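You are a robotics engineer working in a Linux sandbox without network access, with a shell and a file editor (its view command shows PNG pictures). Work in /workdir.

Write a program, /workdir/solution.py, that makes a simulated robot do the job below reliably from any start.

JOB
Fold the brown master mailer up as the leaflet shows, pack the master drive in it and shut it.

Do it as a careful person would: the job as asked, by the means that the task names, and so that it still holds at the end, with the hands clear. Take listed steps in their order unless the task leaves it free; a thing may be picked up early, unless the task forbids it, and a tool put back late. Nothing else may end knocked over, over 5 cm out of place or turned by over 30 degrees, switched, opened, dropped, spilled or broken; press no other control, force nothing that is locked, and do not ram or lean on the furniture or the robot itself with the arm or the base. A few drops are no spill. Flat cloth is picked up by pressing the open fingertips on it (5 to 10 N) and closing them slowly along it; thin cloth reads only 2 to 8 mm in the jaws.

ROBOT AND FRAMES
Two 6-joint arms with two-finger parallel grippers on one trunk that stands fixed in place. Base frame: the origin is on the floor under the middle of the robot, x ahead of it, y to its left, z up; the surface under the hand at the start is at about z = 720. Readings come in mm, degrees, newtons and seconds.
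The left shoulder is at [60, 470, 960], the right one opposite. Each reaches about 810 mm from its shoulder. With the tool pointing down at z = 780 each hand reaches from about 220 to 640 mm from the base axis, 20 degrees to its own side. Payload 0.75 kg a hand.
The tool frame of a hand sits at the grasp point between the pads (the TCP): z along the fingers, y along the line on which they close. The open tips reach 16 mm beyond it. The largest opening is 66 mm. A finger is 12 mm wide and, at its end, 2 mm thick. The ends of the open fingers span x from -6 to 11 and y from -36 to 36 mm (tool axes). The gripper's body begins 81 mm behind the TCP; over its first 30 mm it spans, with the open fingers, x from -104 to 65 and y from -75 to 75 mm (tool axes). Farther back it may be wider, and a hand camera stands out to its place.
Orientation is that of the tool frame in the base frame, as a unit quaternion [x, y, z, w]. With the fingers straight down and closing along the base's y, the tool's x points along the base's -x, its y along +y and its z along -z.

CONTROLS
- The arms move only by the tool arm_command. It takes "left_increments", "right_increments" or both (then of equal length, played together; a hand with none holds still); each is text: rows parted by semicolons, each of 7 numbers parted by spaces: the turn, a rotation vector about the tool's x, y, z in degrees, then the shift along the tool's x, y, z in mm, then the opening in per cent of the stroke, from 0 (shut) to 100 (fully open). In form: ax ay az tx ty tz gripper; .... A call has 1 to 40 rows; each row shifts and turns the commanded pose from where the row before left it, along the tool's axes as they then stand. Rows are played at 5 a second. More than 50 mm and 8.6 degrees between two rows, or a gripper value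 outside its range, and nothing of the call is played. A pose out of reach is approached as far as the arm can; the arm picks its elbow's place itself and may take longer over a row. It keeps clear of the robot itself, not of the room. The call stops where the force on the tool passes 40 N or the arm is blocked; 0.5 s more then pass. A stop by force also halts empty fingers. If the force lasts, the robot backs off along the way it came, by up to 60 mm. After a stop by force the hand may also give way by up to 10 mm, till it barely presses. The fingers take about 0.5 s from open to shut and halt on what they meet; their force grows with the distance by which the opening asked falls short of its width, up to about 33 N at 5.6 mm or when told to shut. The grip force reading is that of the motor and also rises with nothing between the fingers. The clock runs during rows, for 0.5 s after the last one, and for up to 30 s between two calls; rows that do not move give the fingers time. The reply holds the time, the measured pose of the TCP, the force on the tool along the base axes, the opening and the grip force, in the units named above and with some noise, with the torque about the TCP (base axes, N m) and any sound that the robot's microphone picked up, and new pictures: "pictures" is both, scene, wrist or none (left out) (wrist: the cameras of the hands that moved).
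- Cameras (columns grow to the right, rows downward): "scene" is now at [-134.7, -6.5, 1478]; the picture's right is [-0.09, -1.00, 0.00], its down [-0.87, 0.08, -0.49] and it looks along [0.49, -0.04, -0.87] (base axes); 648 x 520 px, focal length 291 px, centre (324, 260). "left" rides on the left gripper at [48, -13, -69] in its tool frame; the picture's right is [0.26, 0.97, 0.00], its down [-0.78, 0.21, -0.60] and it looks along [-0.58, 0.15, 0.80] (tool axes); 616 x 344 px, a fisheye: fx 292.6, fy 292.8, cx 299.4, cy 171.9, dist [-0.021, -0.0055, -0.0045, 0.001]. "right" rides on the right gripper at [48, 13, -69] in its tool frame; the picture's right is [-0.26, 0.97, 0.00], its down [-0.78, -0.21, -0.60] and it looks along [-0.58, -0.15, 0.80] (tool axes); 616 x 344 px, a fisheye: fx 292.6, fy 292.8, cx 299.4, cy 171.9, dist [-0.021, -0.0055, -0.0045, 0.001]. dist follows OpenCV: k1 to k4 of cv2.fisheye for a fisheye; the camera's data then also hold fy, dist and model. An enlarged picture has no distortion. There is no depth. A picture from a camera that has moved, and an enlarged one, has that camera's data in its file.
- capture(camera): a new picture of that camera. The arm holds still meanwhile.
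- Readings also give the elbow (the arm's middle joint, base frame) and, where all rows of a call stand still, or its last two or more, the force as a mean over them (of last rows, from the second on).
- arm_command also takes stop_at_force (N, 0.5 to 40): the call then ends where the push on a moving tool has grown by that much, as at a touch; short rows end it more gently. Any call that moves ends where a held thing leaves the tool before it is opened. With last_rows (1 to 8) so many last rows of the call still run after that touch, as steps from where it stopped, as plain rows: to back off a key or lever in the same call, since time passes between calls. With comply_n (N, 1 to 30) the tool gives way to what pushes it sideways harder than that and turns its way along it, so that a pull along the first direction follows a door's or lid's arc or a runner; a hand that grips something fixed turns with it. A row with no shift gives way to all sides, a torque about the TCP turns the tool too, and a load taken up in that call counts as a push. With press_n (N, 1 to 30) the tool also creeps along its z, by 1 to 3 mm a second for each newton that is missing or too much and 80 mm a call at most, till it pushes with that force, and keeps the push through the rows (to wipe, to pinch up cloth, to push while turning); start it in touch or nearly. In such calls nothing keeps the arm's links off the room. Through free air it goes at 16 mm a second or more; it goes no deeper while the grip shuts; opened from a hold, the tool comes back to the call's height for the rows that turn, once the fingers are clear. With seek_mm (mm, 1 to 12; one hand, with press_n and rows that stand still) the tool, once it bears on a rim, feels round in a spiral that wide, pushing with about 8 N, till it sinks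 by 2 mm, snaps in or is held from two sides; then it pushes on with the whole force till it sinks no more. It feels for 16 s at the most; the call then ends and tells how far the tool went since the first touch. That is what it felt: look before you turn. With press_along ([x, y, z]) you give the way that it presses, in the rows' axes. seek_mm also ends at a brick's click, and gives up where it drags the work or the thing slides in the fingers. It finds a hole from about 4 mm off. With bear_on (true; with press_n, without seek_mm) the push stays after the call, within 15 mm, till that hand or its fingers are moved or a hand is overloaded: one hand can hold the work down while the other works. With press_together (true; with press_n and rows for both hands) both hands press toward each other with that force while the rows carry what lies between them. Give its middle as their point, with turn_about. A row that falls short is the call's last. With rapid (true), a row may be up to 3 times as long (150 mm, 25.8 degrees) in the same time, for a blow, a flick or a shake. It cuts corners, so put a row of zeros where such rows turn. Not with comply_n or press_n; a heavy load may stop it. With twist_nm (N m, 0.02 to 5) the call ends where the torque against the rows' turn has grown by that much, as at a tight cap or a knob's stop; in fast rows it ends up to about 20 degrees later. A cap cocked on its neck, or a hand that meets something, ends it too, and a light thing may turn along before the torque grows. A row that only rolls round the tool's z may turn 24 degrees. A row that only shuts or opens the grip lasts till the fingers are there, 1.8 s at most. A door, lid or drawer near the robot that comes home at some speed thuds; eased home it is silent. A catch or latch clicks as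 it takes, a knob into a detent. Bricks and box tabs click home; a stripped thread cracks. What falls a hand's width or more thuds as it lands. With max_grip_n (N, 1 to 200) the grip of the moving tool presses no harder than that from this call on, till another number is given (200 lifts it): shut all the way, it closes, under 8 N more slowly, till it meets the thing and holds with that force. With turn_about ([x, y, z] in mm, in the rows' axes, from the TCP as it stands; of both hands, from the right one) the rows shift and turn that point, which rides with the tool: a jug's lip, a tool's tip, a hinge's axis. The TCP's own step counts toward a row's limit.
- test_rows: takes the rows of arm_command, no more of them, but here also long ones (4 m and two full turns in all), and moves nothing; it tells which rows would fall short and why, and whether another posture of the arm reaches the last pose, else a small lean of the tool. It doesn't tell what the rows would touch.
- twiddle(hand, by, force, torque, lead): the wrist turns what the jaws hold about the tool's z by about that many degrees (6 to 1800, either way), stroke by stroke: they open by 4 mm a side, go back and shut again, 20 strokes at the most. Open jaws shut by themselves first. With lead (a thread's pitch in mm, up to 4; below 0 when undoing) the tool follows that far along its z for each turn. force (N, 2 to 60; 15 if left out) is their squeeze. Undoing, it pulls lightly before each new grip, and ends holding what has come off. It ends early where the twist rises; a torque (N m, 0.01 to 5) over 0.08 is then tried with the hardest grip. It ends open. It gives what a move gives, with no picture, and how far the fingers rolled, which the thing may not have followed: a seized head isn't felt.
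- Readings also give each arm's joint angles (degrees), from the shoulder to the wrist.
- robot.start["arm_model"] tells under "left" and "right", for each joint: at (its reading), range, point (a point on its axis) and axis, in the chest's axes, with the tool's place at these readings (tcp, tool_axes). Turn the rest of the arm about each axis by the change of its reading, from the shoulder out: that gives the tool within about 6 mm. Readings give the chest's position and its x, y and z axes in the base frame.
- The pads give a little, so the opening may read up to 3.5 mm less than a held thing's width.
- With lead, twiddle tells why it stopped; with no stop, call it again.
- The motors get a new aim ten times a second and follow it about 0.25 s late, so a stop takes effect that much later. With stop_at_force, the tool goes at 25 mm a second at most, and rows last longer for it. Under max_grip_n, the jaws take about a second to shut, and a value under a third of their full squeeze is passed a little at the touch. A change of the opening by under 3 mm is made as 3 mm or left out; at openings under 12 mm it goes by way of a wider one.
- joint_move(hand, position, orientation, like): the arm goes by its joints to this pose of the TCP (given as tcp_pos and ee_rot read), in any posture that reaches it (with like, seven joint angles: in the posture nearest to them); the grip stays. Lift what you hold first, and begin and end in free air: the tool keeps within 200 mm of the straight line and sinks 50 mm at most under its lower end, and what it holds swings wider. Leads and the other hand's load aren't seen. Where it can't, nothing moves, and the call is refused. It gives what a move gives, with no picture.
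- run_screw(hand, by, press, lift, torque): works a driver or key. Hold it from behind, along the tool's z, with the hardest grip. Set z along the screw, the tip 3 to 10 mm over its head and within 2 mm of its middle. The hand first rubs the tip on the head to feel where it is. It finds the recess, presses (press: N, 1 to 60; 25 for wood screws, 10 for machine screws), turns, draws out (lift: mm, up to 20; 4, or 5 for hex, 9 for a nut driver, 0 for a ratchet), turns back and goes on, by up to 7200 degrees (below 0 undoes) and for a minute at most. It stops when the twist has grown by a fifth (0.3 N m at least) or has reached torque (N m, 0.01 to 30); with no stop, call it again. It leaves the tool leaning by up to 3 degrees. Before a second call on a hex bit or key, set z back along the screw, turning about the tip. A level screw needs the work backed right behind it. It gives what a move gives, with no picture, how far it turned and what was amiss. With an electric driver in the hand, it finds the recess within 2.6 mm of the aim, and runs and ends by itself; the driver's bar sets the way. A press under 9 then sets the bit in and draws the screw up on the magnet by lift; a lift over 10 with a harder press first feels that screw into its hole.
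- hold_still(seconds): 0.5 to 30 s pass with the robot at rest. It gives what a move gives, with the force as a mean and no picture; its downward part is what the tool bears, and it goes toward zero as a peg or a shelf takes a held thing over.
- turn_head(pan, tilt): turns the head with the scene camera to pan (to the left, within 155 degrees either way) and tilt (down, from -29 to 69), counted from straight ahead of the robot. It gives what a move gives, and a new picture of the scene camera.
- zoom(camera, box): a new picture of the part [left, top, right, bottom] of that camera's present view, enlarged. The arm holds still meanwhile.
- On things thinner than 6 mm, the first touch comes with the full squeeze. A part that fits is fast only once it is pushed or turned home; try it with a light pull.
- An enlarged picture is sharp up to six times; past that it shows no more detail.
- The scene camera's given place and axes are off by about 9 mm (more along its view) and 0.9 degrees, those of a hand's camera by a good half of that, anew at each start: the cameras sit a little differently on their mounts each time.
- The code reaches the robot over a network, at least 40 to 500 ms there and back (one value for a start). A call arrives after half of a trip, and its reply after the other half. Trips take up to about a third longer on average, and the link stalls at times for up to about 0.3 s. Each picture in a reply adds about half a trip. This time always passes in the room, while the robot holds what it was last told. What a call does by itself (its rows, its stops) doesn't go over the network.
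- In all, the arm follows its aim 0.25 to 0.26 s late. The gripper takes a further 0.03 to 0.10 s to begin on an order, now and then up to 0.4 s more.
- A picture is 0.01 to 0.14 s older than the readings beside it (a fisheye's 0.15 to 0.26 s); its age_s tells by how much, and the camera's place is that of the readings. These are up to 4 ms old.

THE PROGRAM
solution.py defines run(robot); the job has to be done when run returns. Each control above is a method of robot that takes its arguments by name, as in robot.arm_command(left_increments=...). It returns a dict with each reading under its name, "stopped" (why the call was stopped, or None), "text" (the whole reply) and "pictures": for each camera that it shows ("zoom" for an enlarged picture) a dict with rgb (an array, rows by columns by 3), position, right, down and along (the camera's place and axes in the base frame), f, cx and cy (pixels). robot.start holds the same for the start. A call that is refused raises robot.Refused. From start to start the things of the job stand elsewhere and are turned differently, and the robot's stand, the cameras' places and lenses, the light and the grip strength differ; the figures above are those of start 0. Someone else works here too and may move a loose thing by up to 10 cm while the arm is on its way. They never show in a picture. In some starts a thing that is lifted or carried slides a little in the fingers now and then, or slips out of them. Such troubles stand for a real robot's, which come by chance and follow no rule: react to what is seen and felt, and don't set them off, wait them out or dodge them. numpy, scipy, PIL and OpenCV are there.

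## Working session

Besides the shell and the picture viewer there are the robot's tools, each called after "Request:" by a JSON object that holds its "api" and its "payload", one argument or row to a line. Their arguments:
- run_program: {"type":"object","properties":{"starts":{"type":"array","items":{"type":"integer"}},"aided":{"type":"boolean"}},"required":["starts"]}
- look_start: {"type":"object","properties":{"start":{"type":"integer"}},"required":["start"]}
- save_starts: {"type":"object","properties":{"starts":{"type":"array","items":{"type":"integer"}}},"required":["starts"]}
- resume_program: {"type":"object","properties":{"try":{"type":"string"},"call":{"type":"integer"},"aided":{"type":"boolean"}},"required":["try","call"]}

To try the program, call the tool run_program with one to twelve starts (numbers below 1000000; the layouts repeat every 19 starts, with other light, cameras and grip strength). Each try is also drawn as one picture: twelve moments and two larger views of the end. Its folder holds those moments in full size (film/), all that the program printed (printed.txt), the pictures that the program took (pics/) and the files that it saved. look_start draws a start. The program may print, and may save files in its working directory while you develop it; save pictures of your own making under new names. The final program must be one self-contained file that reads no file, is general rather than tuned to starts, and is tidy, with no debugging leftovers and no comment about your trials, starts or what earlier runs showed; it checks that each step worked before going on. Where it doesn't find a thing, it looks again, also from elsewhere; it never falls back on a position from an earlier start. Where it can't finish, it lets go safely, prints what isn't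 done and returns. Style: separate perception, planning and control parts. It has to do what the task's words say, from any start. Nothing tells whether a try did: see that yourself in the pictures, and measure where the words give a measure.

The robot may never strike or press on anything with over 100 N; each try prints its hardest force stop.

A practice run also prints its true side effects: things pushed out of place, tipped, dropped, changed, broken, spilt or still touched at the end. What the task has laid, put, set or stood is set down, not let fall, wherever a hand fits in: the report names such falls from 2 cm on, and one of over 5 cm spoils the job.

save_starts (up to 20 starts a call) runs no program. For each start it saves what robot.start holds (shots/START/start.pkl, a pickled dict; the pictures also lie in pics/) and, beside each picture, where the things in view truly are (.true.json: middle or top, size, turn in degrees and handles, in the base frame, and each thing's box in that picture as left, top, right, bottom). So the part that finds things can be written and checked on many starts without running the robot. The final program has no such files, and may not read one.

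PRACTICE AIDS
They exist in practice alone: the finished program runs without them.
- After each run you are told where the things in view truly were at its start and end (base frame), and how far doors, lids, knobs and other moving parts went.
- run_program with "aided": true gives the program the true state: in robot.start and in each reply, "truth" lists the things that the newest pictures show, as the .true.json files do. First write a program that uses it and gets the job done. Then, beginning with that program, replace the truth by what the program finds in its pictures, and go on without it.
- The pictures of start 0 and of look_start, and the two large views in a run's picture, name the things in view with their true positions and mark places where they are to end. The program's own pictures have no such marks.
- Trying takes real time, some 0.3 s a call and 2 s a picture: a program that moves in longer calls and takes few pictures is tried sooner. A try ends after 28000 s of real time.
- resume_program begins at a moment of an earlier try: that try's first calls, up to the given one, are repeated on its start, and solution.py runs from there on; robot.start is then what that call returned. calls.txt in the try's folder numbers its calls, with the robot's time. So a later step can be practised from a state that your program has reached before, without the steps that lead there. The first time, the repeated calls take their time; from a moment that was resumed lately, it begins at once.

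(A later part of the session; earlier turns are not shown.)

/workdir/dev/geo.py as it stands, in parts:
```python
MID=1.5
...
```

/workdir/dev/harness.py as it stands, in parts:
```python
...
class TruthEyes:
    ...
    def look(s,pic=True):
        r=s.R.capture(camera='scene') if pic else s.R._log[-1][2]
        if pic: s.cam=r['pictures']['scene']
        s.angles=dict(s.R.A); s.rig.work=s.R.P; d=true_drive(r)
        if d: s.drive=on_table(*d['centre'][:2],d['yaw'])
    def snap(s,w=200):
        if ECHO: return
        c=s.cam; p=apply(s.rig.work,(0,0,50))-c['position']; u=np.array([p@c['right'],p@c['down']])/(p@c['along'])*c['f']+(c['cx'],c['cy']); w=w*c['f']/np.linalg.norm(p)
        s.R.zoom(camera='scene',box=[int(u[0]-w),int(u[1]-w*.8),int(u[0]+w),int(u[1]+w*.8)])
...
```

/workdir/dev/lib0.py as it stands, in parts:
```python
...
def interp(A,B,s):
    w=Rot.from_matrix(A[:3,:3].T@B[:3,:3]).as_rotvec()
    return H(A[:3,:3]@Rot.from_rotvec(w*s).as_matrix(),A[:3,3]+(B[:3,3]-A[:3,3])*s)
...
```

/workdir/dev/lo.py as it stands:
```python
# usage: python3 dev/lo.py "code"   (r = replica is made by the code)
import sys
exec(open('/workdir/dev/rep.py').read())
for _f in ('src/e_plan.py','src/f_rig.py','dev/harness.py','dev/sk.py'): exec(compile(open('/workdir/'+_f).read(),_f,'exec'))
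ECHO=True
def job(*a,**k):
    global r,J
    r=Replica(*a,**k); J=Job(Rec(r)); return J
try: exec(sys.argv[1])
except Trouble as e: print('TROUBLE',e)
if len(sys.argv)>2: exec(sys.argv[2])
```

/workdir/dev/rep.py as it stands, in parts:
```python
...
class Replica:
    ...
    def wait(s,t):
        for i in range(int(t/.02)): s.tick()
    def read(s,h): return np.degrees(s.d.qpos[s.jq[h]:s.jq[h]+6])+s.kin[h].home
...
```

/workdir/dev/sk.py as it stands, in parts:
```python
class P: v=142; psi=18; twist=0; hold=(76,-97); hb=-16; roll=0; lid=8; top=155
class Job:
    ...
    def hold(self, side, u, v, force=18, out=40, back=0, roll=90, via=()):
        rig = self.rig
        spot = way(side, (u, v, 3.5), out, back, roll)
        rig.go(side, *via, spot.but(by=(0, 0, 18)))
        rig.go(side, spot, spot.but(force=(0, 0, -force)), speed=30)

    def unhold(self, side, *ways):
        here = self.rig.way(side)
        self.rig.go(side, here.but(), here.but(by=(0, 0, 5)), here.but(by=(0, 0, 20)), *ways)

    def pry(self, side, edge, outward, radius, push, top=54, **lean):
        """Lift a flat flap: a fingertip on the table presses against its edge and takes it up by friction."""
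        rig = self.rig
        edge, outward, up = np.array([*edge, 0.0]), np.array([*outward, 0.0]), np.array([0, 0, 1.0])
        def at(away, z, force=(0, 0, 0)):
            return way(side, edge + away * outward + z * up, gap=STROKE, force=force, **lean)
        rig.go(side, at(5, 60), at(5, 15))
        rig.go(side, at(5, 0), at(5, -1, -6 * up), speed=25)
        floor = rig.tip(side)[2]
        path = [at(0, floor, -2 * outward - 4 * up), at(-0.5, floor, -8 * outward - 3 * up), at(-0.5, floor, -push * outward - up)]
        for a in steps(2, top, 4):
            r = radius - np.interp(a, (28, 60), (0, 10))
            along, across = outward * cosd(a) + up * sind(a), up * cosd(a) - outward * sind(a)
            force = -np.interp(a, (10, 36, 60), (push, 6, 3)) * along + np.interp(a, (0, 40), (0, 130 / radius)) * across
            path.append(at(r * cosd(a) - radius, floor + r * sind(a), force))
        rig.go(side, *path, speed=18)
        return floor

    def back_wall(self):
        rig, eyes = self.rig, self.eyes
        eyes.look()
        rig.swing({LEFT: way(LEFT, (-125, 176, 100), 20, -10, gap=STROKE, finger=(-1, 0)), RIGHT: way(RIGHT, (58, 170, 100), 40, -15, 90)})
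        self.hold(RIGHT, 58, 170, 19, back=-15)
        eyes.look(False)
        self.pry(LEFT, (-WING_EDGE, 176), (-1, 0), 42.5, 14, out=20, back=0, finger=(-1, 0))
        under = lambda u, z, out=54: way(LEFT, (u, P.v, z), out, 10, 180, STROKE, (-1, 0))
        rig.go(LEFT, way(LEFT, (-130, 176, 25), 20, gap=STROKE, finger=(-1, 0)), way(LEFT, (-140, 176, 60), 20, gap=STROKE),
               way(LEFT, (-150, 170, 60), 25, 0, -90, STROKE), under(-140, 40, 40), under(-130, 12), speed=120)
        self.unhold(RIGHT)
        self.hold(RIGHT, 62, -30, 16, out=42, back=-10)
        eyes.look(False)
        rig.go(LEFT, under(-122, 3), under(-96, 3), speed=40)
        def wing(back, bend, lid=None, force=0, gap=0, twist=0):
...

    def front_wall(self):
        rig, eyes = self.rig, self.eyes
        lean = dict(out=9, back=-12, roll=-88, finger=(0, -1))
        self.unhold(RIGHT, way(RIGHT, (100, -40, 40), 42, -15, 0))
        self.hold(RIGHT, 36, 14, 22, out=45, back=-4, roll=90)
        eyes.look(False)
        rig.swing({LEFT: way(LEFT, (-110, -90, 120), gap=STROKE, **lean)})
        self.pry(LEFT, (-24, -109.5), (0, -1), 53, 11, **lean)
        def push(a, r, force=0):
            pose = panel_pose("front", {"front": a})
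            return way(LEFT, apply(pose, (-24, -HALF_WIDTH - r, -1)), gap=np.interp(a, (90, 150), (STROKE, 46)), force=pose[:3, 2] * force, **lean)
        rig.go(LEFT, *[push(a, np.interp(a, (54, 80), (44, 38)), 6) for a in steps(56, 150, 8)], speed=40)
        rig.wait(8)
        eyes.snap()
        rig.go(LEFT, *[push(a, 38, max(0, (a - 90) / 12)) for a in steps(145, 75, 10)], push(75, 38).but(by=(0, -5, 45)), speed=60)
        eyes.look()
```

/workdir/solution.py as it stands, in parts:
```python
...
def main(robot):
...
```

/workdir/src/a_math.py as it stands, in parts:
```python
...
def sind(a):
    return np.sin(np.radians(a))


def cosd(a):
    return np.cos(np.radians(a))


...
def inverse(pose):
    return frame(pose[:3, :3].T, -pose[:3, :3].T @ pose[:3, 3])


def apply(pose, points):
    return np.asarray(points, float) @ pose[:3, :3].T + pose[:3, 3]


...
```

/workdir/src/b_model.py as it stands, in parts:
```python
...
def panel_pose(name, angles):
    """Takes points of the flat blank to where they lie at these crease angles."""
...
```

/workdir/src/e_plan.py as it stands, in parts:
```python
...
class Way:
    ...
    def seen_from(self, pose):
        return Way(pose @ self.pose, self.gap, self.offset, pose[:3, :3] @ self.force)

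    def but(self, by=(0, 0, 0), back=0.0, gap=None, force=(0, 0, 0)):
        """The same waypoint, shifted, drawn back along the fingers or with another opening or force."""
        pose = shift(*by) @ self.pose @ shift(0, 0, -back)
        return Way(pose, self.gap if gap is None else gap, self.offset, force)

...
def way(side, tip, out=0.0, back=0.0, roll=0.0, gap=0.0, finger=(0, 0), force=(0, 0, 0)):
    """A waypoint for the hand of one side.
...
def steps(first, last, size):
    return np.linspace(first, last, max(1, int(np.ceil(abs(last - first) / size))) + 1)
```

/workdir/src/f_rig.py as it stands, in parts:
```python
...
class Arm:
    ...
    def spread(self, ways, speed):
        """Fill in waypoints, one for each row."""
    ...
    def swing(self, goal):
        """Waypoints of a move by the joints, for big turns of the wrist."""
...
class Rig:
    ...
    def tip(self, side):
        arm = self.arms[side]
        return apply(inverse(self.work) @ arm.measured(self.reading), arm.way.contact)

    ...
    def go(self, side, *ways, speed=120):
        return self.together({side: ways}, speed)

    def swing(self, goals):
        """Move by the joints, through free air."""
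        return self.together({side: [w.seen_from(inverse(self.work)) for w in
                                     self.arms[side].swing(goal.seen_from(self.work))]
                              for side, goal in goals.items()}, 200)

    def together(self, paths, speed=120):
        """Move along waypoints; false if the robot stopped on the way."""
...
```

```bash
cd /workdir && python3 - <<'EOF'
s=open('dev/sk.py').read()
a=s.index("    def front_wall")
s=s[:a]+'''    def front_wall(self):
        rig, eyes = self.rig, self.eyes
        lean = dict(out=9, back=-12, roll=-88, finger=(0, -1))
        self.unhold(RIGHT, way(RIGHT, (135, -60, 50), 42, -10, 0))
        self.hold(RIGHT, 128, 12, 24, out=42, back=0, roll=0)
        eyes.look(False)
        rig.swing({LEFT: way(LEFT, (-110, -90, 130), gap=STROKE, **lean)})
        rig.go(LEFT, way(LEFT, (70, -112, 120), gap=STROKE, **lean), speed=200)
        self.pry(LEFT, (70, -109.5), (0, -1), 53, 11, **lean)
        def push(a, r, force=0):
            pose = panel_pose("front", {"front": a})
            lean["back"] = np.interp(a, (60, 130), (-12, -22))
            return way(LEFT, apply(pose, (70, -HALF_WIDTH - r, -1)), gap=np.interp(a, (90, 150), (STROKE, 46)), force=pose[:3, 2] * force, **lean)
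        rig.go(LEFT, *[push(a, np.interp(a, (54, 80), (44, 38)), 6) for a in steps(56, 150, 8)], speed=40)
        rig.wait(8)
        eyes.snap()
        rig.go(LEFT, *[push(a, 38, max(0, (a - 90) / 12)) for a in steps(145, 75, 10)], push(75, 38).but(by=(0, -5, 60)), speed=60)
        self.unhold(RIGHT)
        eyes.look()

    def park(self, side):
        return way(side, (side * 190, -30, 130), 30, 0, 0)

    def grab(self, side):
        """Hold the box by its front wall."""
        rig = self.rig
        at = lambda z, gap, force=0: way(side, (side * 30, -HALF_WIDTH, z), 25, 0, -90, gap, force=(0, 0, -force))
        rig.swing({side: at(110, 40).but(by=(side * 50, -10, 0)), -side: self.park(-side)})
        rig.go(side, at(75, 40), at(30, 40), at(30, 0), at(30, 0), at(30, 0, 5), speed=80)
        self.eyes.look(False)

    def let_go(self, side):
        here = self.rig.way(side)
        self.rig.go(side, here.but(), here.but(gap=36), here.but(gap=36), here.but(by=(0, 0, 50), gap=36), here.but(by=(side * 50, -10, 80), gap=36))

    def ear(self, side, end):
        """end: -1 for the front ear, 1 for the back one."""
        rig = self.rig
        def at(a, z=26, r=37):
            radial, normal = np.array([side * cosd(a), -end * sind(a)]), np.array([-side * sind(a), -end * cosd(a)])
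            u, v = (side * EAR_HINGE, end * HALF_WIDTH) + r * radial - (MID + np.hypot(2 * sind(a), 6 * cosd(a))) * normal
            return way(side, (u, v, z), 50, -end * np.interp(a, (90, 165), (0, 16)))
        rig.go(side, at(-30, 75, 45), at(-30, 26, 42), speed=150)
        rig.go(side, *[at(a) for a in steps(-10, 168, 10)], at(168), speed=70)
        rig.go(side, *[at(a) for a in steps(160, 70, 15)], at(70, 70, 45), speed=120)

    def side_wall(self, side):
        rig, eyes = self.rig, self.eyes
        self.pry(side, (side * SIDE_EDGE, 0), (side, 0), 49, 13, top=60, out=20, back=0, finger=(side, 0))
        here = rig.way(side)
        rig.go(side, here.but(by=(side * 25, 0, -5)), here.but(by=(side * 30, 0, 40)))
        def at(o, t, i, r, out, gap, force=0, back=-26):
            pose = panel_pose(("inner", side), {("outer", side): o, ("top", side): t, ("inner", side): i})
            return way(side, apply(pose, (side * (INNER_HINGE + r), -8, -1)), out, back, 0, gap, (-side, 0), pose[:3, 2] * force)
        start = at(0, 0, 8, 58, 14, 0)
        rig.go(side, start.but(by=(0, 0, 50)), start)
        keys = np.array([(0, 0, 8, 52, 14, 0, 0), (15, 8, 20, 44, 14, 0, 2), (45, 20, 28, 36, 14, 0, 3), (75, 30, 32, 32, 14, 10, 4),
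                         (90, 38, 38, 31, 14, 50, 5), (90, 55, 55, 31, 14, 50, 7), (90, 65, 65, 30, 12, 36, 7)])
        rig.go(side, *[at(*[np.interp(s, range(len(keys)), col) for col in keys.T]) for s in steps(0, len(keys) - 1, .25)], speed=45)
        eyes.snap()
        close = []
        for a in steps(65, 90, 5):
            inner = at(90, a, a, 30, 0, 0).tip
            out = np.interp(a, (65, 90), (12, 0))
            gap = (HALF_LENGTH + MID - side * inner[0] - 1) / cosd(out)
            close.append(at(90, a, a, 30, out, gap))
        rig.go(side, *close, speed=20)
        last = way(side, (side * (HALF_LENGTH - 3.5), -8, 26), 0, -26, 0, 0)
        rig.go(side, last, last, last)
        eyes.snap()
        rig.go(side, last.but(gap=30), last.but(gap=30), last.but(gap=30, back=60))
        eyes.look()

    def body(self):
        self.grab(RIGHT)
        self.ear(LEFT, -1); self.ear(LEFT, 1)
        self.eyes.look()
        self.let_go(RIGHT)
        self.grab(LEFT)
        self.ear(RIGHT, -1); self.ear(RIGHT, 1)
        self.eyes.look()
        self.side_wall(RIGHT)
        self.let_go(LEFT)
        self.grab(RIGHT)
        self.side_wall(LEFT)
        self.let_go(RIGHT)
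'''
open('dev/sk.py','w').write(s)
EOF
time python3 dev/lo.py "job(12); J.back_wall(); J.front_wall(); J.body()" "r.sheet([k for k in [31,32,39,41,44,len(r.film)-1] if k<len(r.film)],eye=(-380,60,260))" | tail -n +24
```

```text
24 80 unhold |r 135 -59 52 e 0 1 2 F 0 0 0 o-1 
25 82 hold |r 128 13 23 e 0 1 2 F 0 0 0 o-1 
26 85 hold ro=-0 |r 128 13 4 e 1 1 0 F -1 1 -24 o-1 R.f-/r outer:12
27 89 front_wall |l -110 -90 131 e 0 0 1 F 0 0 0 o66 
28 91 front_wall |l 71 -113 122 e 1 -1 2 F 0 0 0 o66 
29 93 pry |l 70 -114 16 e 0 0 1 F 0 0 0 o66 
30 94 pry |l 70 -115 1 e 0 0 2 F 5 2 -15 o66 L.f+/table:15
31 101 pry (395 94 -92 t1) F=37 |l 71 -99 35 e -2 -9 -2 F 4 9 -3 o66 L.f+/front:11
32 105 front_wall (396 94 -92) F=12 |l 62 -25 18 e -9 6 -4 F 0 0 0 o46 
33 113 hold lw=-7 
34 116 front_wall |l 74 -80 99 e 0 0 2 F 0 0 0 o66 
35 119 unhold (395 94 -92) |r 127 11 25 e 1 2 2 F 0 0 0 o-1 
36 119 capt 
37 125 grab |l -190 -30 131 e 0 0 1 F 0 0 0 o-1 |r 80 -66 112 e 0 0 2 F 0 0 0 o40 
38 128 grab |r 34 -59 23 e 4 -3 -7 F 0 0 0 o-1 
39 130 ear |l -117 -83 27 e 0 0 1 F 0 0 0 o-1 
40 135 ear (392 85 -92) |l -59 -38 27 e 0 1 1 F 0 0 0 o-1 L.d405/l wing:1
41 138 ear F=10 |l -113 -13 71 e 0 0 1 F 0 0 0 o-1 
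42 139 ear |l -127 86 28 e 1 0 2 F 0 0 0 o-1 
43 144 ear (368 40 -82) lbe=7 lw=-10 |l -93 86 29 e 0 3 3 F 1 0 -1 o-1 L.f-/l back ear:2 L.rail/l wing:3
44 147 ear |l -150 68 72 e 0 0 2 F 0 0 0 o-1 
45 147 capt 
46 150 let_go |r 20 -35 112 e 0 1 2 F 0 0 0 o36 
47 156 grab |l -80 -66 112 e 0 0 2 F 0 0 0 o40 |r 190 -30 132 e 0 0 2 F 0 0 0 o-1 
48 159 grab |l -33 -58 26 e -3 -2 -4 F 0 0 0 o-1 
49 161 ear |r 117 -83 28 e -1 0 2 F 0 0 0 o-1 
50 166 ear (364 49 -82) |r 59 -38 28 e 0 1 2 F 0 0 0 o-1 R.d405/r wing:1
51 168 ear |r 113 -13 72 e 0 0 2 F 0 0 0 o-1 
52 170 ear |r 127 86 28 e -1 0 2 F 0 0 0 o-1 
53 175 ear (337 92 -93 t1) rbe=7 |r 92 87 31 e 0 4 5 F -1 0 -2 o-1 R.f+/r back ear:2 R.rail/r wing:4
54 177 ear (337 92 -93) |r 150 69 72 e 0 1 2 F 0 0 0 o-1 
55 177 capt 
56 179 pry |r 201 0 16 e -1 0 1 F 0 0 0 o66 
57 181 pry |r 202 -1 0 e 0 -1 1 F -5 3 -14 o66 R.f-/table:14
58 186 pry (337 103 -94) |r 172 1 37 e -6 -3 3 F 0 0 0 o66 R.f-/r inner:1
59 188 side_wall |r 208 5 76 e 0 0 2 F 0 0 0 o66 
60 190 side_wall |r 216 -3 9 e -1 0 2 F 0 0 0 o-1 
61 198 side_wall F=8 |r 72 1 46 e 4 7 6 F -7 3 -13 o36 L.cam/R.f+:18 L.cam/R.rail:14
62 202 side_wall |r 81 -1 46 e -9 5 22 F -8 3 -15 o10 
63 203 side_wall |r 86 -4 46 e -10 1 20 F -7 3 -11 o-1 
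64 205 side_wall |r 95 -33 82 e -1 -1 2 F 0 0 0 o30 L.cam/R.rail:31 L.cam/R.f+:25
65 205 capt 
66 208 let_go lbe=6 |l -7 -35 112 e 0 1 2 F 0 0 0 o36 L.cam/R.f+:24 R.rail/L.f+:15
67 213 grab |l -190 -30 131 e 0 0 1 F 0 0 0 o-1 |r 80 -66 112 e 0 0 2 F 0 0 0 o40 
68 216 grab |r 34 -58 23 e 4 -2 -7 F 0 0 0 o-1 
69 218 pry |l -202 0 16 e 0 0 1 F 0 0 0 o66 
70 220 pry |l -202 0 0 e 0 0 1 F 4 5 -15 o66 L.f+/table:12
71 225 pry (336 85 -93) lid=0 |l -180 1 36 e 6 -2 2 F 0 0 0 o66 L.f+/l inner:1
72 227 side_wall |l -215 3 75 e 0 0 1 F 0 0 0 o66 
TROUBLE the left hand cannot reach [343. 309. 744.] [  28.   19.  148.  175.   15. -147.]
real	0m33.596s
user	0m32.607s
sys	0m0.296s
```

```bash
cd /workdir && python3 - <<'EOF'
s=open('dev/sk.py').read()
s=s.replace("""        rig.go(side, *path, speed=18)
        return floor
""","""        holder = rig.way(-side)
        path = [w.seen_from(inverse(rig.work)) for w in rig.arms[side].spread([w.seen_from(rig.work) for w in path], 18)]
        counter = [holder.but(force=holder.force - P.counter * w.force * (1, 1, 0)) for w in path]
        for i in range(0,len(path),P.chunk):
            rig.together({side: path[i:i+P.chunk], -side: counter[i:i+P.chunk]})
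        return floor
""")
s=s.replace("class P: ","class P: counter=.6; chunk=100; ")
open('dev/sk.py','w').write(s)
EOF
cat > /tmp/t1.py <<'EOF'
job(12,pose=(384,100,-90),ang={'back':85}); J.eyes.look(); J.rig.swing({RIGHT:way(RIGHT,(76,-97,40),42,-16)}); P.chunk=3; J.front_wall()
EOF
time python3 dev/lo.py "$(cat /tmp/t1.py)" | tail -n +8
```

```text
8 20 pry |l 70 -114 16 e 0 0 1 F 0 0 0 o66 
9 22 pry |l 70 -115 1 e 0 0 2 F 5 3 -15 o66 L.f+/table:15
10 23 pry |l 69 -111 1 e -1 -1 0 F 2 6 -7 o66 |r 128 13 4 e 0 2 0 F -1 -1 -26 o-1 L.f+/front:3
11 24 pry |l 69 -110 1 e -1 -1 0 F 2 11 -6 o66 |r 128 13 4 e -1 1 0 F -2 -4 -27 o-1 L.f+/front:7
12 26 pry (386 100 -90) F=3 |l 70 -110 4 e -1 0 0 F 2 12 0 o66 |r 128 13 4 e -1 1 0 F -2 -5 -27 o-1 L.f+/front:12
13 27 pry (387 100 -91) F=9 |l 70 -110 10 e -2 1 -1 F 2 12 0 o66 |r 127 12 4 e -1 1 0 F -2 -5 -27 o-1 
14 28 pry (388 101 -91) F=14 |l 70 -109 15 e -2 1 -1 F 1 10 -1 o66 |r 127 12 4 e -1 1 0 F -1 -4 -27 o-1 
15 30 pry F=19 |l 70 -107 20 e -3 1 -1 F 1 9 -1 o66 |r 127 11 4 e -1 1 0 F -1 -3 -27 o-1 
16 31 pry (389 101 -92) F=24 |l 71 -105 24 e -3 1 -1 F 1 8 -1 o66 |r 127 11 4 e -1 1 0 F -1 -3 -27 o-1 
17 32 pry F=7 |l 64 -85 31 e -9 17 2 F 0 0 0 o66 |r 127 11 4 e -1 1 0 F -2 -2 -27 o-1 
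18 33 pry |l 67 -82 34 e -7 16 2 F 0 0 0 o66 |r 127 11 4 e -2 0 0 F -1 -1 -27 o-1 
19 35 pry |l 68 -76 39 e -6 13 3 F 0 0 0 o66 |r 127 11 4 e -2 0 0 F -1 -1 -27 o-1 
20 36 pry |l 68 -74 39 e -5 12 1 F 0 0 0 o66 |r 127 11 4 e -2 0 0 F -1 -1 -27 o-1 
21 39 front_wall |l 63 -22 19 e -8 6 -4 F 0 0 0 o46 
22 47 hold 
23 51 front_wall |l 74 -76 99 e 0 0 2 F 0 0 0 o66 
24 53 unhold |r 128 11 26 e -1 1 2 F 0 0 0 o-1 
25 53 capt 
real	0m7.442s
user	0m7.440s
sys	0m0.087s
```

```bash
cd /workdir && python3 - <<'EOF'
s=open('dev/sk.py').read()
a=s.index("    def pry("); b=s.index("    def back_wall")
s=s[:a]+'''    def pry(self, side, edge, outward, radius, push, top=54, **lean):
        """Lift a flat flap: a fingertip on the table presses against its edge and takes it up by friction."""
        rig = self.rig
        edge, outward, up = np.array([*edge, 0.0]), np.array([*outward, 0.0]), np.array([0, 0, 1.0])
        def at(away, z, force=(0, 0, 0)):
            return way(side, edge + away * outward + z * up, gap=STROKE, force=force, finger=outward[:2], **lean)
        def stroke(top, inset):
            path = [at(-inset, floor, -2 * outward - 4 * up), at(-inset, floor, -0.6 * push * outward - 3 * up), at(-inset, floor, -push * outward - up)]
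            for a in steps(2, top, 4):
                r = radius - inset - np.interp(a, (28, 60), (0, 8))
                along, across = outward * cosd(a) + up * sind(a), up * cosd(a) - outward * sind(a)
                force = -np.interp(a, (10, 36, 60), (push, 6, 3)) * along + np.interp(a, (0, 40), (0, 130 / radius)) * across
                path.append(at(r * cosd(a) - radius, floor + r * sind(a), force))
            return path
        rig.go(side, at(5, 60), at(5, 15))
        rig.go(side, at(5, 0), at(5, -1, -5 * up), speed=25)
        floor = rig.tip(side)[2]
        holder = rig.way(-side)
        first = stroke(32, 0.5)
        for path in (first + [first[-1].but(), at(3, 16), at(5, floor + 2)], stroke(top, 2)):
            path = rig.spread(side, path, 18)
            counter = [holder.but(force=holder.force - P.counter * w.force * (1, 1, 0)) for w in path]
            for i in range(0,len(path),P.chunk):
                rig.together({side: path[i:i+P.chunk], -side: counter[i:i+P.chunk]})
        return floor

'''+s[b:]
s=s.replace("42.5, 14, out=20, back=0, finger=(-1, 0))","42.5, 14, out=20)").replace("top=60, out=20, back=0, finger=(side, 0))","top=60, out=20)")
s=s.replace("lean = dict(out=9, back=-12, roll=-88, finger=(0, -1))","lean = dict(out=0, back=-13, roll=-90)")
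s=s.replace("""lean["back"] = np.interp(a, (60, 130), (-12, -22))""","""lean.update(back=np.interp(a, (60, 130), (-13, -22)), out=np.interp(a, (56, 110), (0, 10)), finger=(0, -1))""")
s=s.replace("way(LEFT, (70, -112, 120), gap=STROKE, **lean)","way(LEFT, (70, -80, 130), gap=STROKE, **lean)").replace("way(LEFT, (-110, -90, 130), gap=STROKE, **lean)","way(LEFT, (-100, -50, 130), 10, -10, -80, STROKE)")
s=s.replace("way(side, (side * 30, -HALF_WIDTH, z), 25","way(side, (side * 40, -HALF_WIDTH, z), 25").replace("at(30, 40), at(30, 0), at(30, 0), at(30, 0, 5)","at(34, 40), at(34, 0), at(34, 0), at(34, 0, 5)")
s=s.replace("def at(o, t, i, r, out, gap, force=0, back=-26)","def at(o, t, i, r, out, back, gap, force=0)").replace("start = at(0, 0, 8, 58, 14, 0)","start = at(0, 0, 8, 58, 20, 0, 0)")
a=s.index("        keys = np.array"); b=s.index("        rig.go(side, *[at(*[np.interp")
s=s[:a]+'''        keys = np.array([(0, 0, 8, 52, 20, 0, 0, 0), (15, 8, 20, 44, 20, 0, 0, 2), (45, 20, 28, 36, 14, -8, 0, 3), (75, 30, 32, 32, 5, -24, 10, 4),
                         (90, 38, 38, 31, 4, -26, 50, 5), (90, 55, 55, 31, 4, -26, 50, 7), (90, 65, 65, 30, 4, -26, 36, 7)])
'''+s[b:]
s=s.replace("at(90, a, a, 30, 0, 0).tip","at(90, a, a, 30, 0, 0, 0).tip").replace("np.interp(a, (65, 90), (12, 0))","np.interp(a, (65, 90), (4, 0))").replace("at(90, a, a, 30, out, gap)","at(90, a, a, 30, out, -26, gap)")
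open('dev/sk.py','w').write(s)
s=open('src/f_rig.py').read()
s=s.replace('''    def swing(self, goals):
        """Move by the joints, through free air."""
        return self.together({side: [w.seen_from(inverse(self.work)) for w in
                                     self.arms[side].swing(goal.seen_from(self.work))]
                              for side, goal in goals.items()}, 200)
''','''    def local(self, ways):
        return [w.seen_from(inverse(self.work)) for w in ways]

    def spread(self, side, ways, speed):
        return self.local(self.arms[side].spread([w.seen_from(self.work) for w in ways], speed))

    def swing(self, goals):
        """Move by the joints, through free air."""
        return self.together({side: self.local(self.arms[side].swing(goal.seen_from(self.work)))
                              for side, goal in goals.items()}, 200)
''')
open('src/f_rig.py','w').write(s)
EOF
time python3 dev/lo.py "job(12); J.back_wall(); J.front_wall(); J.body()" "r.sheet([k for k in [34,35,42,44,47,len(r.film)-1] if k<len(r.film)],eye=(-380,60,260))" | tail -n +7
```

```text
7 19 pry (316 104 -88) lw=10 |l -125 176 4 e 1 1 2 F 0 0 0 o66 |r 56 171 7 e -2 2 4 F 0 1 -22 o-1 L.f+/l wing:14
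8 24 pry lw=63 |l -95 173 29 e 3 -2 1 F 4 0 -1 o66 |r 54 171 7 e -3 1 4 F -1 0 -21 o-1 
9 32 back_wall lw=30 |l -130 141 14 e 0 1 2 F 0 0 0 o66 
10 34 unhold |r 57 171 26 e 0 1 3 F 0 0 0 o-1 
11 37 hold |r 61 -30 23 e -1 0 2 F 0 0 0 o-1 
12 39 hold (316 105 -88) |r 61 -30 8 e -2 0 4 F -2 1 -18 o-1 R.f+/base:18
13 41 back_wall |l -95 142 5 e 1 0 2 F 0 0 0 o66 
14 44 back_wall (317 104 -89) B=4 lid=2 lw=38 |l -90 139 18 e -1 2 2 F 1 -1 1 o3 L.f-/l wing:12 L.f+/l wing:15
15 51 back_wall B=47 lw=31 |l -91 106 70 e -2 1 -1 F 2 -1 1 o3 R.f-/base:3
16 53 unhold (313 102 -89 t1) B=42 lid=7 |r 60 -27 25 e -1 0 2 F 0 0 0 o-1 L.f+/l wing:16
17 56 back_wall (380 104 -91 t2) B=39 lid=9 |l -91 111 72 e 0 0 1 F 0 0 0 o3 |r 63 -20 26 e 0 1 2 F 0 0 0 o-1 
18 60 hold rfe=2 ro=2 |r 74 -97 23 e -1 0 2 F 0 0 0 o-1 
19 63 hold (380 104 -91 t3) F=3 B=37 |r 75 -96 5 e 0 0 1 F -1 0 -24 o-1 R.f-/front:24
20 70 back_wall (380 104 -91) F=-0 B=153 lid=10 lw=-38 |l -90 -18 44 e -4 2 4 F 5 3 -10 o3 
21 78 hold 
22 82 back_wall (380 103 -92 t1) B=85 lid=1 lw=2 |l -92 60 88 e -2 2 1 F 1 0 0 o3 
23 83 back_wall (380 103 -92) lw=-5 |l -137 60 104 e 0 1 2 F 0 0 0 o40 
24 83 capt 
25 87 unhold |r 135 -59 52 e 0 1 2 F 0 0 0 o-1 
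26 88 hold |r 128 13 23 e 0 1 2 F 0 0 0 o-1 
27 91 hold ro=-0 |r 129 13 4 e 1 1 0 F -1 1 -24 o-1 R.f-/r outer:12
28 96 front_wall |l -100 -50 131 e 0 0 1 F 0 0 0 o66 
29 97 front_wall |l 71 -81 132 e 1 -1 2 F 0 0 0 o66 
30 99 pry |l 70 -114 16 e 0 0 1 F 0 0 0 o66 
31 101 pry (380 103 -91) |l 69 -115 0 e -1 0 1 F 5 2 -12 o66 L.f+/table:12
32 107 pry (382 103 -92) F=6 |l 72 -115 4 e 1 1 2 F 0 0 0 o66 |r 127 13 4 e -1 2 0 F 0 0 -26 o-1 L.f+/front:10
33 112 pry (383 103 -92 t1) F=52 |l 71 -89 36 e -1 -5 0 F 1 6 -2 o66 |r 126 12 4 e -1 1 0 F -1 -1 -26 o-1 
34 116 front_wall (386 103 -93) F=143 lw=-6 |l 72 -25 28 e 1 4 5 F 1 4 -8 o46 R.f-/r outer:24
35 124 hold (387 103 -94) 
36 127 front_wall F=84 |l 74 -78 99 e 0 0 2 F 0 0 0 o66 
37 130 unhold |r 128 10 25 e -1 0 2 F 0 0 0 o-1 
38 130 capt 
39 137 grab |l -190 -30 131 e 0 0 1 F 0 0 0 o-1 |r 90 -66 112 e 0 0 2 F 0 0 0 o40 
40 140 grab F=90 B=84 |r 41 -56 34 e 1 -1 0 F -1 0 -6 o3 R.f+/front:6 R.f-/front:6
41 142 ear |l -118 -83 27 e 0 1 1 F 0 0 0 o-1 
42 146 ear (389 102 -94) lfe=156 |l -59 -37 25 e -8 7 -1 F 4 -2 0 o-1 L.f+/l front ear:0 L.f-/l front ear:4
43 149 ear (388 102 -94) lfe=88 |l -105 -18 71 e 0 0 1 F 0 0 0 o-1 
44 151 ear |l -118 82 28 e 1 0 2 F 0 0 0 o-1 
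45 156 ear (392 99 -95) lbe=150 lw=-8 |l -59 37 27 e -4 2 1 F 2 2 -1 o-1 R.f-/front:16 L.f-/l back ear:4
46 158 ear (391 100 -94) lbe=87 |l -107 10 72 e 0 0 2 F 0 0 0 o-1 
47 158 capt 
48 161 let_go F=84 |r 88 -69 116 e 0 1 2 F 0 0 0 o36 
49 166 grab |l -89 -66 111 e 0 0 1 F 0 0 0 o40 |r 190 -30 132 e 0 0 2 F 0 0 0 o-1 
50 169 grab F=90 |l -39 -57 35 e 0 0 1 F 0 1 -5 o3 L.f+/front:6 L.f-/front:6
51 171 ear |r 117 -83 28 e -1 0 2 F 0 0 0 o-1 
52 176 ear (393 102 -94) rfe=149 |r 58 -32 25 e 7 12 -1 F -3 -2 1 o-1 R.f-/r front ear:0 R.f+/r front ear:4
53 178 ear rfe=84 |r 105 -17 72 e 0 1 2 F 0 0 0 o-1 
54 180 ear |r 119 82 28 e -1 0 2 F 0 0 0 o-1 
55 185 ear (395 104 -93) rbe=154 |r 57 39 27 e 2 2 1 F -3 1 -2 o-1 L.f+/front:16 L.f-/front:16 R.f-/r back ear:0 R.f+/r back ear:4
56 188 ear (395 104 -94) rbe=88 |r 107 11 72 e -1 0 2 F 0 0 0 o-1 
57 188 capt 
58 190 pry (394 103 -94) |r 202 1 16 e 0 0 1 F 0 0 0 o66 
59 191 pry |r 202 1 0 e 0 0 1 F -5 3 -12 o66 R.f-/table:12
60 197 pry (394 104 -94) ro=4 rt=7 ri=7 |l -38 -57 32 e -3 2 -2 F 1 0 -4 o3 |r 202 2 4 e -1 0 2 F 0 0 0 o66 L.f+/front:16 R.f-/r inner:14
61 203 pry (389 101 -94) ro=19 rt=21 ri=18 |l -38 -57 32 e 1 -2 -2 F 1 0 -1 o3 |r 160 3 36 e -4 -3 2 F -2 0 -1 o66 
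62 204 side_wall (389 100 -94) ro=6 rt=8 ri=8 |r 193 8 76 e 0 0 2 F 0 0 0 o66 
63 206 side_wall |r 202 1 9 e 0 1 2 F 0 0 0 o-1 
64 214 side_wall (388 99 -95) lfe=86 lw=-9 rfe=89 ro=85 rt=74 ri=62 |r 57 1 37 e 4 1 -3 F 1 1 -5 o36 R.f+/r inner:4
65 218 side_wall (391 102 -94) lbe=85 rbe=90 ro=90 rt=90 ri=90 |r 79 0 28 e 2 3 4 F -1 0 -1 o10 click R.f-/r outer:13
66 219 side_wall (390 102 -94) |r 85 0 28 e 2 3 2 F 0 0 1 o9 R.f+/r inner:16
67 221 side_wall (389 101 -94) |r 82 -29 82 e -1 0 2 F 0 0 0 o30 
68 221 capt 
69 224 let_go (390 101 -94) F=86 |l -88 -64 115 e 0 0 1 F 0 0 0 o36 
70 228 grab |l -190 -30 131 e 0 0 1 F 0 0 0 o-1 |r 90 -66 112 e 0 0 2 F 0 0 0 o40 
71 231 grab (388 102 -94) F=90 |r 42 -56 34 e 1 -1 0 F -1 0 -6 o3 R.f+/front:6 R.f-/front:6
72 233 pry |l -202 0 16 e 0 0 1 F 0 0 0 o66 
73 235 pry |l -202 0 0 e 0 0 1 F 3 4 -13 o66 L.f+/table:11
74 241 pry (389 100 -95) lt=7 li=7 |l -203 -2 4 e 0 0 1 F 0 0 0 o66 |r 41 -56 32 e 2 -1 -2 F -1 0 -5 o3 L.f+/l inner:14
75 246 pry (388 100 -95) lo=15 lt=21 li=19 |l -165 -3 36 e 4 -1 2 F 2 1 -1 o66 |r 40 -56 32 e 1 -1 -2 F -2 0 -4 o3 
76 248 side_wall (388 101 -95) lo=6 lt=8 li=8 |l -198 0 75 e 0 0 1 F 0 0 0 o66 
77 250 side_wall |l -206 -8 8 e 0 1 1 F 0 0 0 o-1 
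78 258 side_wall (405 90 -96) B=86 lo=63 lt=66 li=52 |l -75 -7 58 e -8 21 18 F 6 12 -20 o37 R.f+/front:24 R.f-/front:16 L.f-/l inner:16 L.f+/l top:19
79 261 side_wall (413 84 -98) lid=3 lt=78 li=37 |l -94 -9 58 e -2 31 34 F 3 12 -15 o12 force L.f+/l top:29 L.f+/l inner:5
80 262 side_wall (411 85 -97) lbe=83 lo=57 li=38 |l -98 -8 57 e -1 29 31 F 4 10 -14 o-1 force L.f+/l inner:14
81 262 side_wall (415 83 -98) lbe=86 |l -112 -9 57 e -15 60 -23 F 5 12 -17 o30 force
82 262 capt 
83 265 let_go (399 55 -103) F=85 lid=-1 lfe=85 lo=35 lt=55 |r 55 -75 116 e 0 0 2 F 0 0 0 o36 
real	0m57.788s
user	0m56.482s
sys	0m0.201s
```

```bash
cd /workdir && python3 - <<'EOF'
s=open('dev/sk.py').read()
a=s.index("    def side_wall("); b=s.index("    def body")
s=s[:a]+'''    def side_wall(self, side):
        rig, eyes = self.rig, self.eyes
        self.pry(side, (side * SIDE_EDGE, 0), (side, 0), 62, 13, top=46, out=20)
        here = rig.way(side)
        rig.go(side, here.but(), here.but(by=(side * 35, 0, -10)), here.but(by=(side * 50, 0, 25)))
        def at(o, t, i, out, back, gap, force=0, r=31):
            pose = panel_pose(("inner", side), {("outer", side): o, ("top", side): t, ("inner", side): i})
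            tip = apply(pose, (side * (INNER_HINGE + r), -8, -1))
            if o + t + i < 95:
                tip = apply(pose, (side * SIDE_EDGE, -8, 0)) - (0, 0, 49 - r)
            return way(side, tip, out, back, 0, gap, (-side, 0), pose[:3, 2] * force)
        start = at(6, 8, 8, 20, 0, 0).but(by=(side * 14, 0, 0))
        rig.go(side, start.but(by=(0, 0, 50)), start)
        keys = np.array(P.keys)
        path = rig.spread(side, [at(*[np.interp(s, range(len(keys)), col) for col in keys.T]) for s in steps(0, len(keys) - 1, .25)], 45)
        for i in range(0,len(path),P.chunk2):
            rig.go(side, *path[i:i+P.chunk2])
        eyes.snap()
        close = []
        for a in steps(65, 90, 5):
            inner = at(90, a, a, 0, 0, 0).tip
            out = np.interp(a, (65, 90), (8, 0))
            gap = (HALF_LENGTH + MID - side * inner[0] - 1) / cosd(out)
            close.append(at(90, a, a, out, -26, gap))
        rig.go(side, *close, speed=20)
        last = way(side, (side * (HALF_LENGTH - 3.5), -8, 26), 0, -26, 0, 0)
        rig.go(side, last, last, last)
        eyes.snap()
        rig.go(side, last.but(gap=30), last.but(gap=30), last.but(gap=30, back=60))
        eyes.look()

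'''+s[b:]
s=s.replace("class P: ","class P: chunk2=100; keys=[(6, 8, 8, 20, 0, 0, 0), (25, 14, 14, 20, 0, 0, 2), (52, 20, 20, 14, -8, 0, 3), (80, 25, 25, 5, -24, 0, 4),(96, 32, 32, 4, -26, 62, 5), (96, 48, 48, 5, -26, 62, 7), (90, 65, 65, 8, -26, 46, 7)]; ")
open('dev/sk.py','w').write(s)
EOF
cat > /tmp/t1.py <<'EOF'
A={'back':85,'front':85}; A.update({(k,s):87 for k in ('front ear','back ear') for s in (-1,1)})
job(12,pose=(388,100,-93),ang=A); J.eyes.look(); P.chunk2=4; J.grab(RIGHT); J.side_wall(LEFT)
EOF
time python3 dev/lo.py "$(cat /tmp/t1.py)" "r.sheet(range(9,21),4,eye=(-100,-420,130),at=(-100,0,50),w=340,h=280,f=1.7)" | tail -n +6
```

```text
6 20 pry (387 98 -93) lt=7 li=7 |l -203 -2 4 e 0 1 1 F 0 0 0 o66 |r 41 -56 32 e 2 -1 -2 F 0 0 -5 o3 L.f+/l inner:14
7 27 pry (387 99 -93) lo=16 lt=20 li=19 |l -169 -4 41 e 6 -3 1 F 2 0 0 o66 |r 40 -56 32 e 1 -1 -2 F -1 0 -3 o3 
8 29 side_wall (386 99 -93) lo=6 lt=8 li=8 |l -224 0 67 e 0 1 1 F 0 0 0 o66 
9 31 side_wall |l -208 -8 9 e 0 1 1 F 0 0 0 o-1 
10 32 side_wall lo=12 |l -192 -7 20 e -1 1 1 F 2 0 0 o-1 L.f-/l inner:4
11 34 side_wall lo=20 lt=14 li=12 |l -180 -7 41 e 0 1 2 F 2 1 0 o-1 
12 35 side_wall lo=30 lt=20 li=17 |l -161 -7 62 e 2 1 2 F 1 0 0 o-1 
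13 37 side_wall (386 100 -93) lo=44 lt=24 li=20 |l -135 -6 78 e 3 1 3 F 2 -1 -1 o-1 
14 38 side_wall (385 100 -93) lo=58 lt=26 |l -111 -6 87 e 3 1 2 F 2 -1 -1 o-1 
15 39 side_wall lo=72 lt=29 li=23 |l -87 -6 89 e 3 0 2 F 2 -2 -1 o-1 
16 41 side_wall lbe=89 lfe=89 lo=86 lt=36 li=27 |l -61 -7 82 e 3 -1 2 F 1 1 -3 o31 
17 42 side_wall lo=89 lt=54 li=38 |l -47 -7 62 e 0 -1 -1 F 1 2 -3 o62 
18 44 side_wall (384 101 -93) lo=83 lt=69 li=59 |l -56 -7 43 e -6 -1 -3 F -1 3 -5 o54 
19 45 side_wall (383 102 -93) lo=85 li=69 |l -58 -6 37 e -3 -2 -2 F -4 -1 -2 o46 
20 48 side_wall (387 99 -93) lo=90 lt=90 li=90 |l -79 -8 25 e 1 1 2 F 0 0 0 o10 click L.f+/l outer:8
21 50 side_wall |l -85 -8 26 e 1 0 0 F 3 1 2 o9 L.f+/l outer:16 L.f-/l inner:17
22 52 side_wall (383 101 -93) |l -83 -30 81 e 0 0 1 F 0 0 0 o30 
23 52 capt 
real	0m13.656s
user	0m13.177s
sys	0m0.180s
```

View /workdir/pics/t.png

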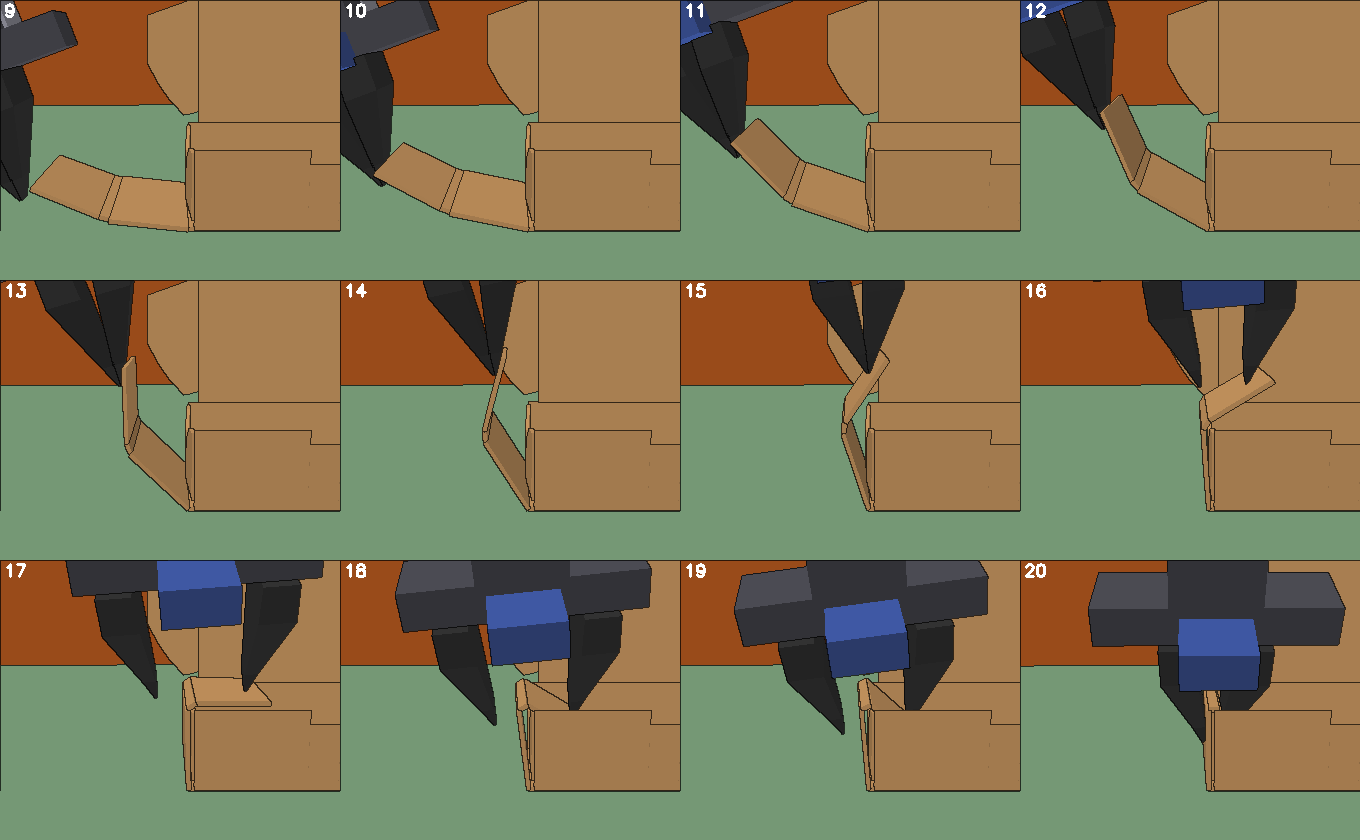

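```bash
cd /workdir && cat > dev/mk.sh <<'EOF'
#!/bin/bash
# mk.sh "body of main" [try call]
cd /workdir
{ cat src/a_math.py src/b_model.py src/c_arm.py src/e_plan.py src/f_rig.py dev/harness.py dev/sk.py
echo; echo "def main(R):"; echo "    J=Job(R); $1"
[ -n "$2" ] && echo "RESUME=('$2',$3)"; } > solution.py
python3 -m py_compile solution.py
EOF
chmod +x dev/mk.sh; dev/mk.sh "J.back_wall(); J.front_wall(); J.body()"
```

```text
(no output)
```

Request:
{"api": "run_program", "payload": {
  "starts": [12],
  "aided": true
}}

```text
start 12: the program ran to its end; ended at 102 s after 29 calls; force stops 0; side effects: none; picture: runs/020_start12/film.png
truly, at the start (base frame, mm): brown master mailer middle [315.0, 104.0, 721.0], turned -88.0 degrees; master drive middle [510.0, -174.0, 730.0], turned -57.0 degrees; brown master mailer inside top [319.0, 104.0, 723.0], turned -88.0 degrees; brown master mailer right inner wall middle [322.0, -70.0, 721.0], turned to 0.0 degrees (shut 90.0, open 0.0); brown master mailer right wall top middle [321.0, -41.0, 721.0], turned to 0.0 degrees (shut 90.0, open 0.0); brown master mailer right outer wall middle [320.0, -11.0, 721.0], turned to -0.0 degrees (shut 90.0, open 0.0); brown master mailer left back ear middle [392.0, 217.0, 721.0], turned to 0.0 degrees (shut 90.0, open 0.0); brown master mailer left outer wall middle [310.0, 219.0, 721.0], turned to -0.0 degrees (shut 90.0, open 0.0); brown master mailer back wall middle [398.0, 107.0, 721.0], turned to -0.0 degrees (shut 90.0, open 0.0); brown master mailer left wall top middle [309.0, 249.0, 721.0], turned to 0.0 degrees (shut 90.0, open 0.0); brown master mailer right back ear middle [401.0, -2.0, 721.0], turned to 0.0 degrees (shut 90.0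, open 0.0); brown master mailer right front ear middle [238.0, -9.0, 721.0], turned to -0.0 degrees (shut 90.0, open 0.0); brown master mailer left lid wing middle [477.0, 207.0, 721.0], turned to 0.0 degrees (shut 90.0, open 0.0); brown master mailer left inner wall middle [308.0, 278.0, 721.0], turned to 0.0 degrees (shut 90.0, open 0.0); brown master mailer lid middle [479.0, 110.0, 721.0], turned to -0.0 degrees (shut 90.0, open 0.0); brown master mailer left front ear middle [229.0, 210.0, 721.0], turned to -0.0 degrees (shut 90.0, open 0.0)
truly, at the end (base frame, mm): brown master mailer middle [316.0, 106.0, 722.0], turned -87.0 degrees; master drive middle [510.0, -174.0, 730.0], turned -57.0 degrees; brown master mailer inside top [320.0, 106.0, 723.0], turned -87.0 degrees; brown master mailer right back ear middle [403.0, 1.0, 722.0], turned to 0.1 degrees (shut 90.0, open 0.0); brown master mailer right outer wall middle [322.0, -9.0, 722.0], turned to 0.1 degrees (shut 90.0, open 0.0); brown master mailer right wall top middle [323.0, -39.0, 722.0], turned to -0.0 degrees (shut 90.0, open 0.0); brown master mailer right inner wall middle [325.0, -68.0, 722.0], turned to -0.0 degrees (shut 90.0, open 0.0); brown master mailer right lid wing middle [486.0, 18.0, 722.0], turned to 0.2 degrees (shut 90.0, open 0.0); brown master mailer back wall middle [399.0, 110.0, 722.0], turned to -0.0 degrees (shut 90.0, open 0.0); brown master mailer left front ear middle [229.0, 211.0, 722.0], turned to -0.0 degrees (shut 90.0, open 0.0); brown master mailer right front ear middle [240.0, -8.0, 722.0], turned to 0.1 degrees (shut 90.0, open 0.0); brown master mailer lid middle [480.0, 114.0, 722.0], turned to -0.0 degrees (shut 90.0, open 0.0); brown master mailer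 left outer wall middle [310.0, 221.0, 722.0], turned to 0.0 degrees (shut 90.0, open 0.0); brown master mailer left wall top middle [309.0, 251.0, 722.0], turned to -0.0 degrees (shut 90.0, open 0.0); brown master mailer left inner wall middle [307.0, 280.0, 722.0], turned to -0.0 degrees (shut 90.0, open 0.0); brown master mailer front wall middle [234.0, 102.0, 722.0], turned to 0.0 degrees (shut 90.0, open 0.0)
truly, parts that move: brown master mailer right inner wall turns from 90 (shut) to 0 (open) degrees: 0 at the start, 0 to 0 on the way, -0 at the end; brown master mailer right wall top turns from 90 (shut) to 0 (open) degrees: 0 at the start, 0 to 0 on the way, -0 at the end; brown master mailer right outer wall turns from 90 (shut) to 0 (open) degrees: -0 at the start, -0 to 0.1 on the way, 0.1 at the end; brown master mailer left back ear turns from 90 (shut) to 0 (open) degrees: 0 at the start, 0 to 0 on the way, 0 at the end; brown master mailer left outer wall turns from 90 (shut) to 0 (open) degrees: -0 at the start, -0 to -0 on the way, 0 at the end; brown master mailer back wall turns from 90 (shut) to 0 (open) degrees: -0 at the start, -0 to -0 on the way, -0 at the end; brown master mailer left wall top turns from 90 (shut) to 0 (open) degrees: 0 at the start, 0 to 0 on the way, -0 at the end; brown master mailer right back ear turns from 90 (shut) to 0 (open) degrees: 0 at the start, 0 to 0.1 on the way, 0.1 at the end
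```

```bash
cd /workdir; cat runs/020*/out.txt | cut -c1-200
```

```text
1 0 capt (315 104 -88) 
2 6 back_wall |l -124 178 107 e 1 2 7 F 0 0 -1 o66 |r 54 172 112 e -4 2 12 F -4 4 -2 o0 
3 7 hold |r 52 173 34 e -6 3 13 F -4 3 -2 o0 
4 10 hold |r 56 171 4 e -2 1 0 F 2 -1 -17 o0 
5 12 pry |l -124 174 20 e 1 -2 5 F 2 2 -1 o66 
6 13 pry |l -121 179 2 e 3 3 3 F 2 3 -1 o66 
7 20 pry |l -119 179 11 e 5 3 7 F -1 0 -1 o66 |r 56 171 4 e -3 1 0 F 1 0 -17 o0 
8 25 pry (314 105 -87) |l -79 175 38 e 16 -2 9 F 2 4 -1 o66 |r 56 171 4 e -4 1 0 F -1 1 -16 o0 
9 33 back_wall |l -124 149 20 e 5 6 8 F 0 -1 0 o66 
10 36 unhold (315 105 -87) |r 55 173 34 e -5 3 11 F 4 -5 4 o0 
11 38 hold |r 56 -26 31 e -7 4 9 F 2 -2 4 o0 
12 41 hold |r 58 -29 9 e -5 1 5 F 3 -1 -13 o0 
13 43 back_wall |l -90 146 11 e 6 4 8 F 1 1 -2 o66 
14 46 back_wall (314 105 -87) |l -81 144 23 e 5 3 8 F 1 2 -2 o0 
15 53 back_wall (315 105 -87) |l -83 110 76 e 3 3 6 F 0 0 2 o0 
16 55 unhold |r 58 -28 33 e -6 3 9 F 2 -2 5 o0 
17 58 back_wall |l -76 182 78 e 3 3 8 F 1 3 -1 o0 |r 60 38 34 e -5 3 10 F -2 3 -1 o0 
18 61 hold |r 68 -63 32 e -8 34 10 F 3 -2 3 o0 right hand out of reach, approached as far as the arm can: row 12 (row 12: the arm would meet the robot's body; short by 4.0 mm and 3.0 degrees)
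19 64 hold (315 106 -87) |r 71 -58 9 e -5 40 6 F -2 6 -25 o0 
20 72 back_wall (316 106 -87) |l -84 -18 42 e 1 3 2 F 0 -1 -1 o0 
21 81 hold 
22 0 zoom 
23 86 back_wall |l -84 63 93 e 4 4 6 F -1 0 -1 o0 
24 88 back_wall |l -132 64 106 e 3 4 4 F -1 -2 4 o40 
25 0 capt 
26 92 unhold |r 113 -19 74 e -22 42 24 F 3 -2 3 o0 
27 93 hold |r 89 53 65 e -39 41 44 F -3 3 0 o0 
28 96 hold |r 108 63 17 e -20 51 13 F 0 -1 0 o0 
29 102 front_wall |l -97 -47 135 e 3 3 5 F -2 -1 0 o65 
TROUBLE the left hand cannot reach [240.  32. 850.] [ 73.  27.  90. -15.  60. 173.]
```

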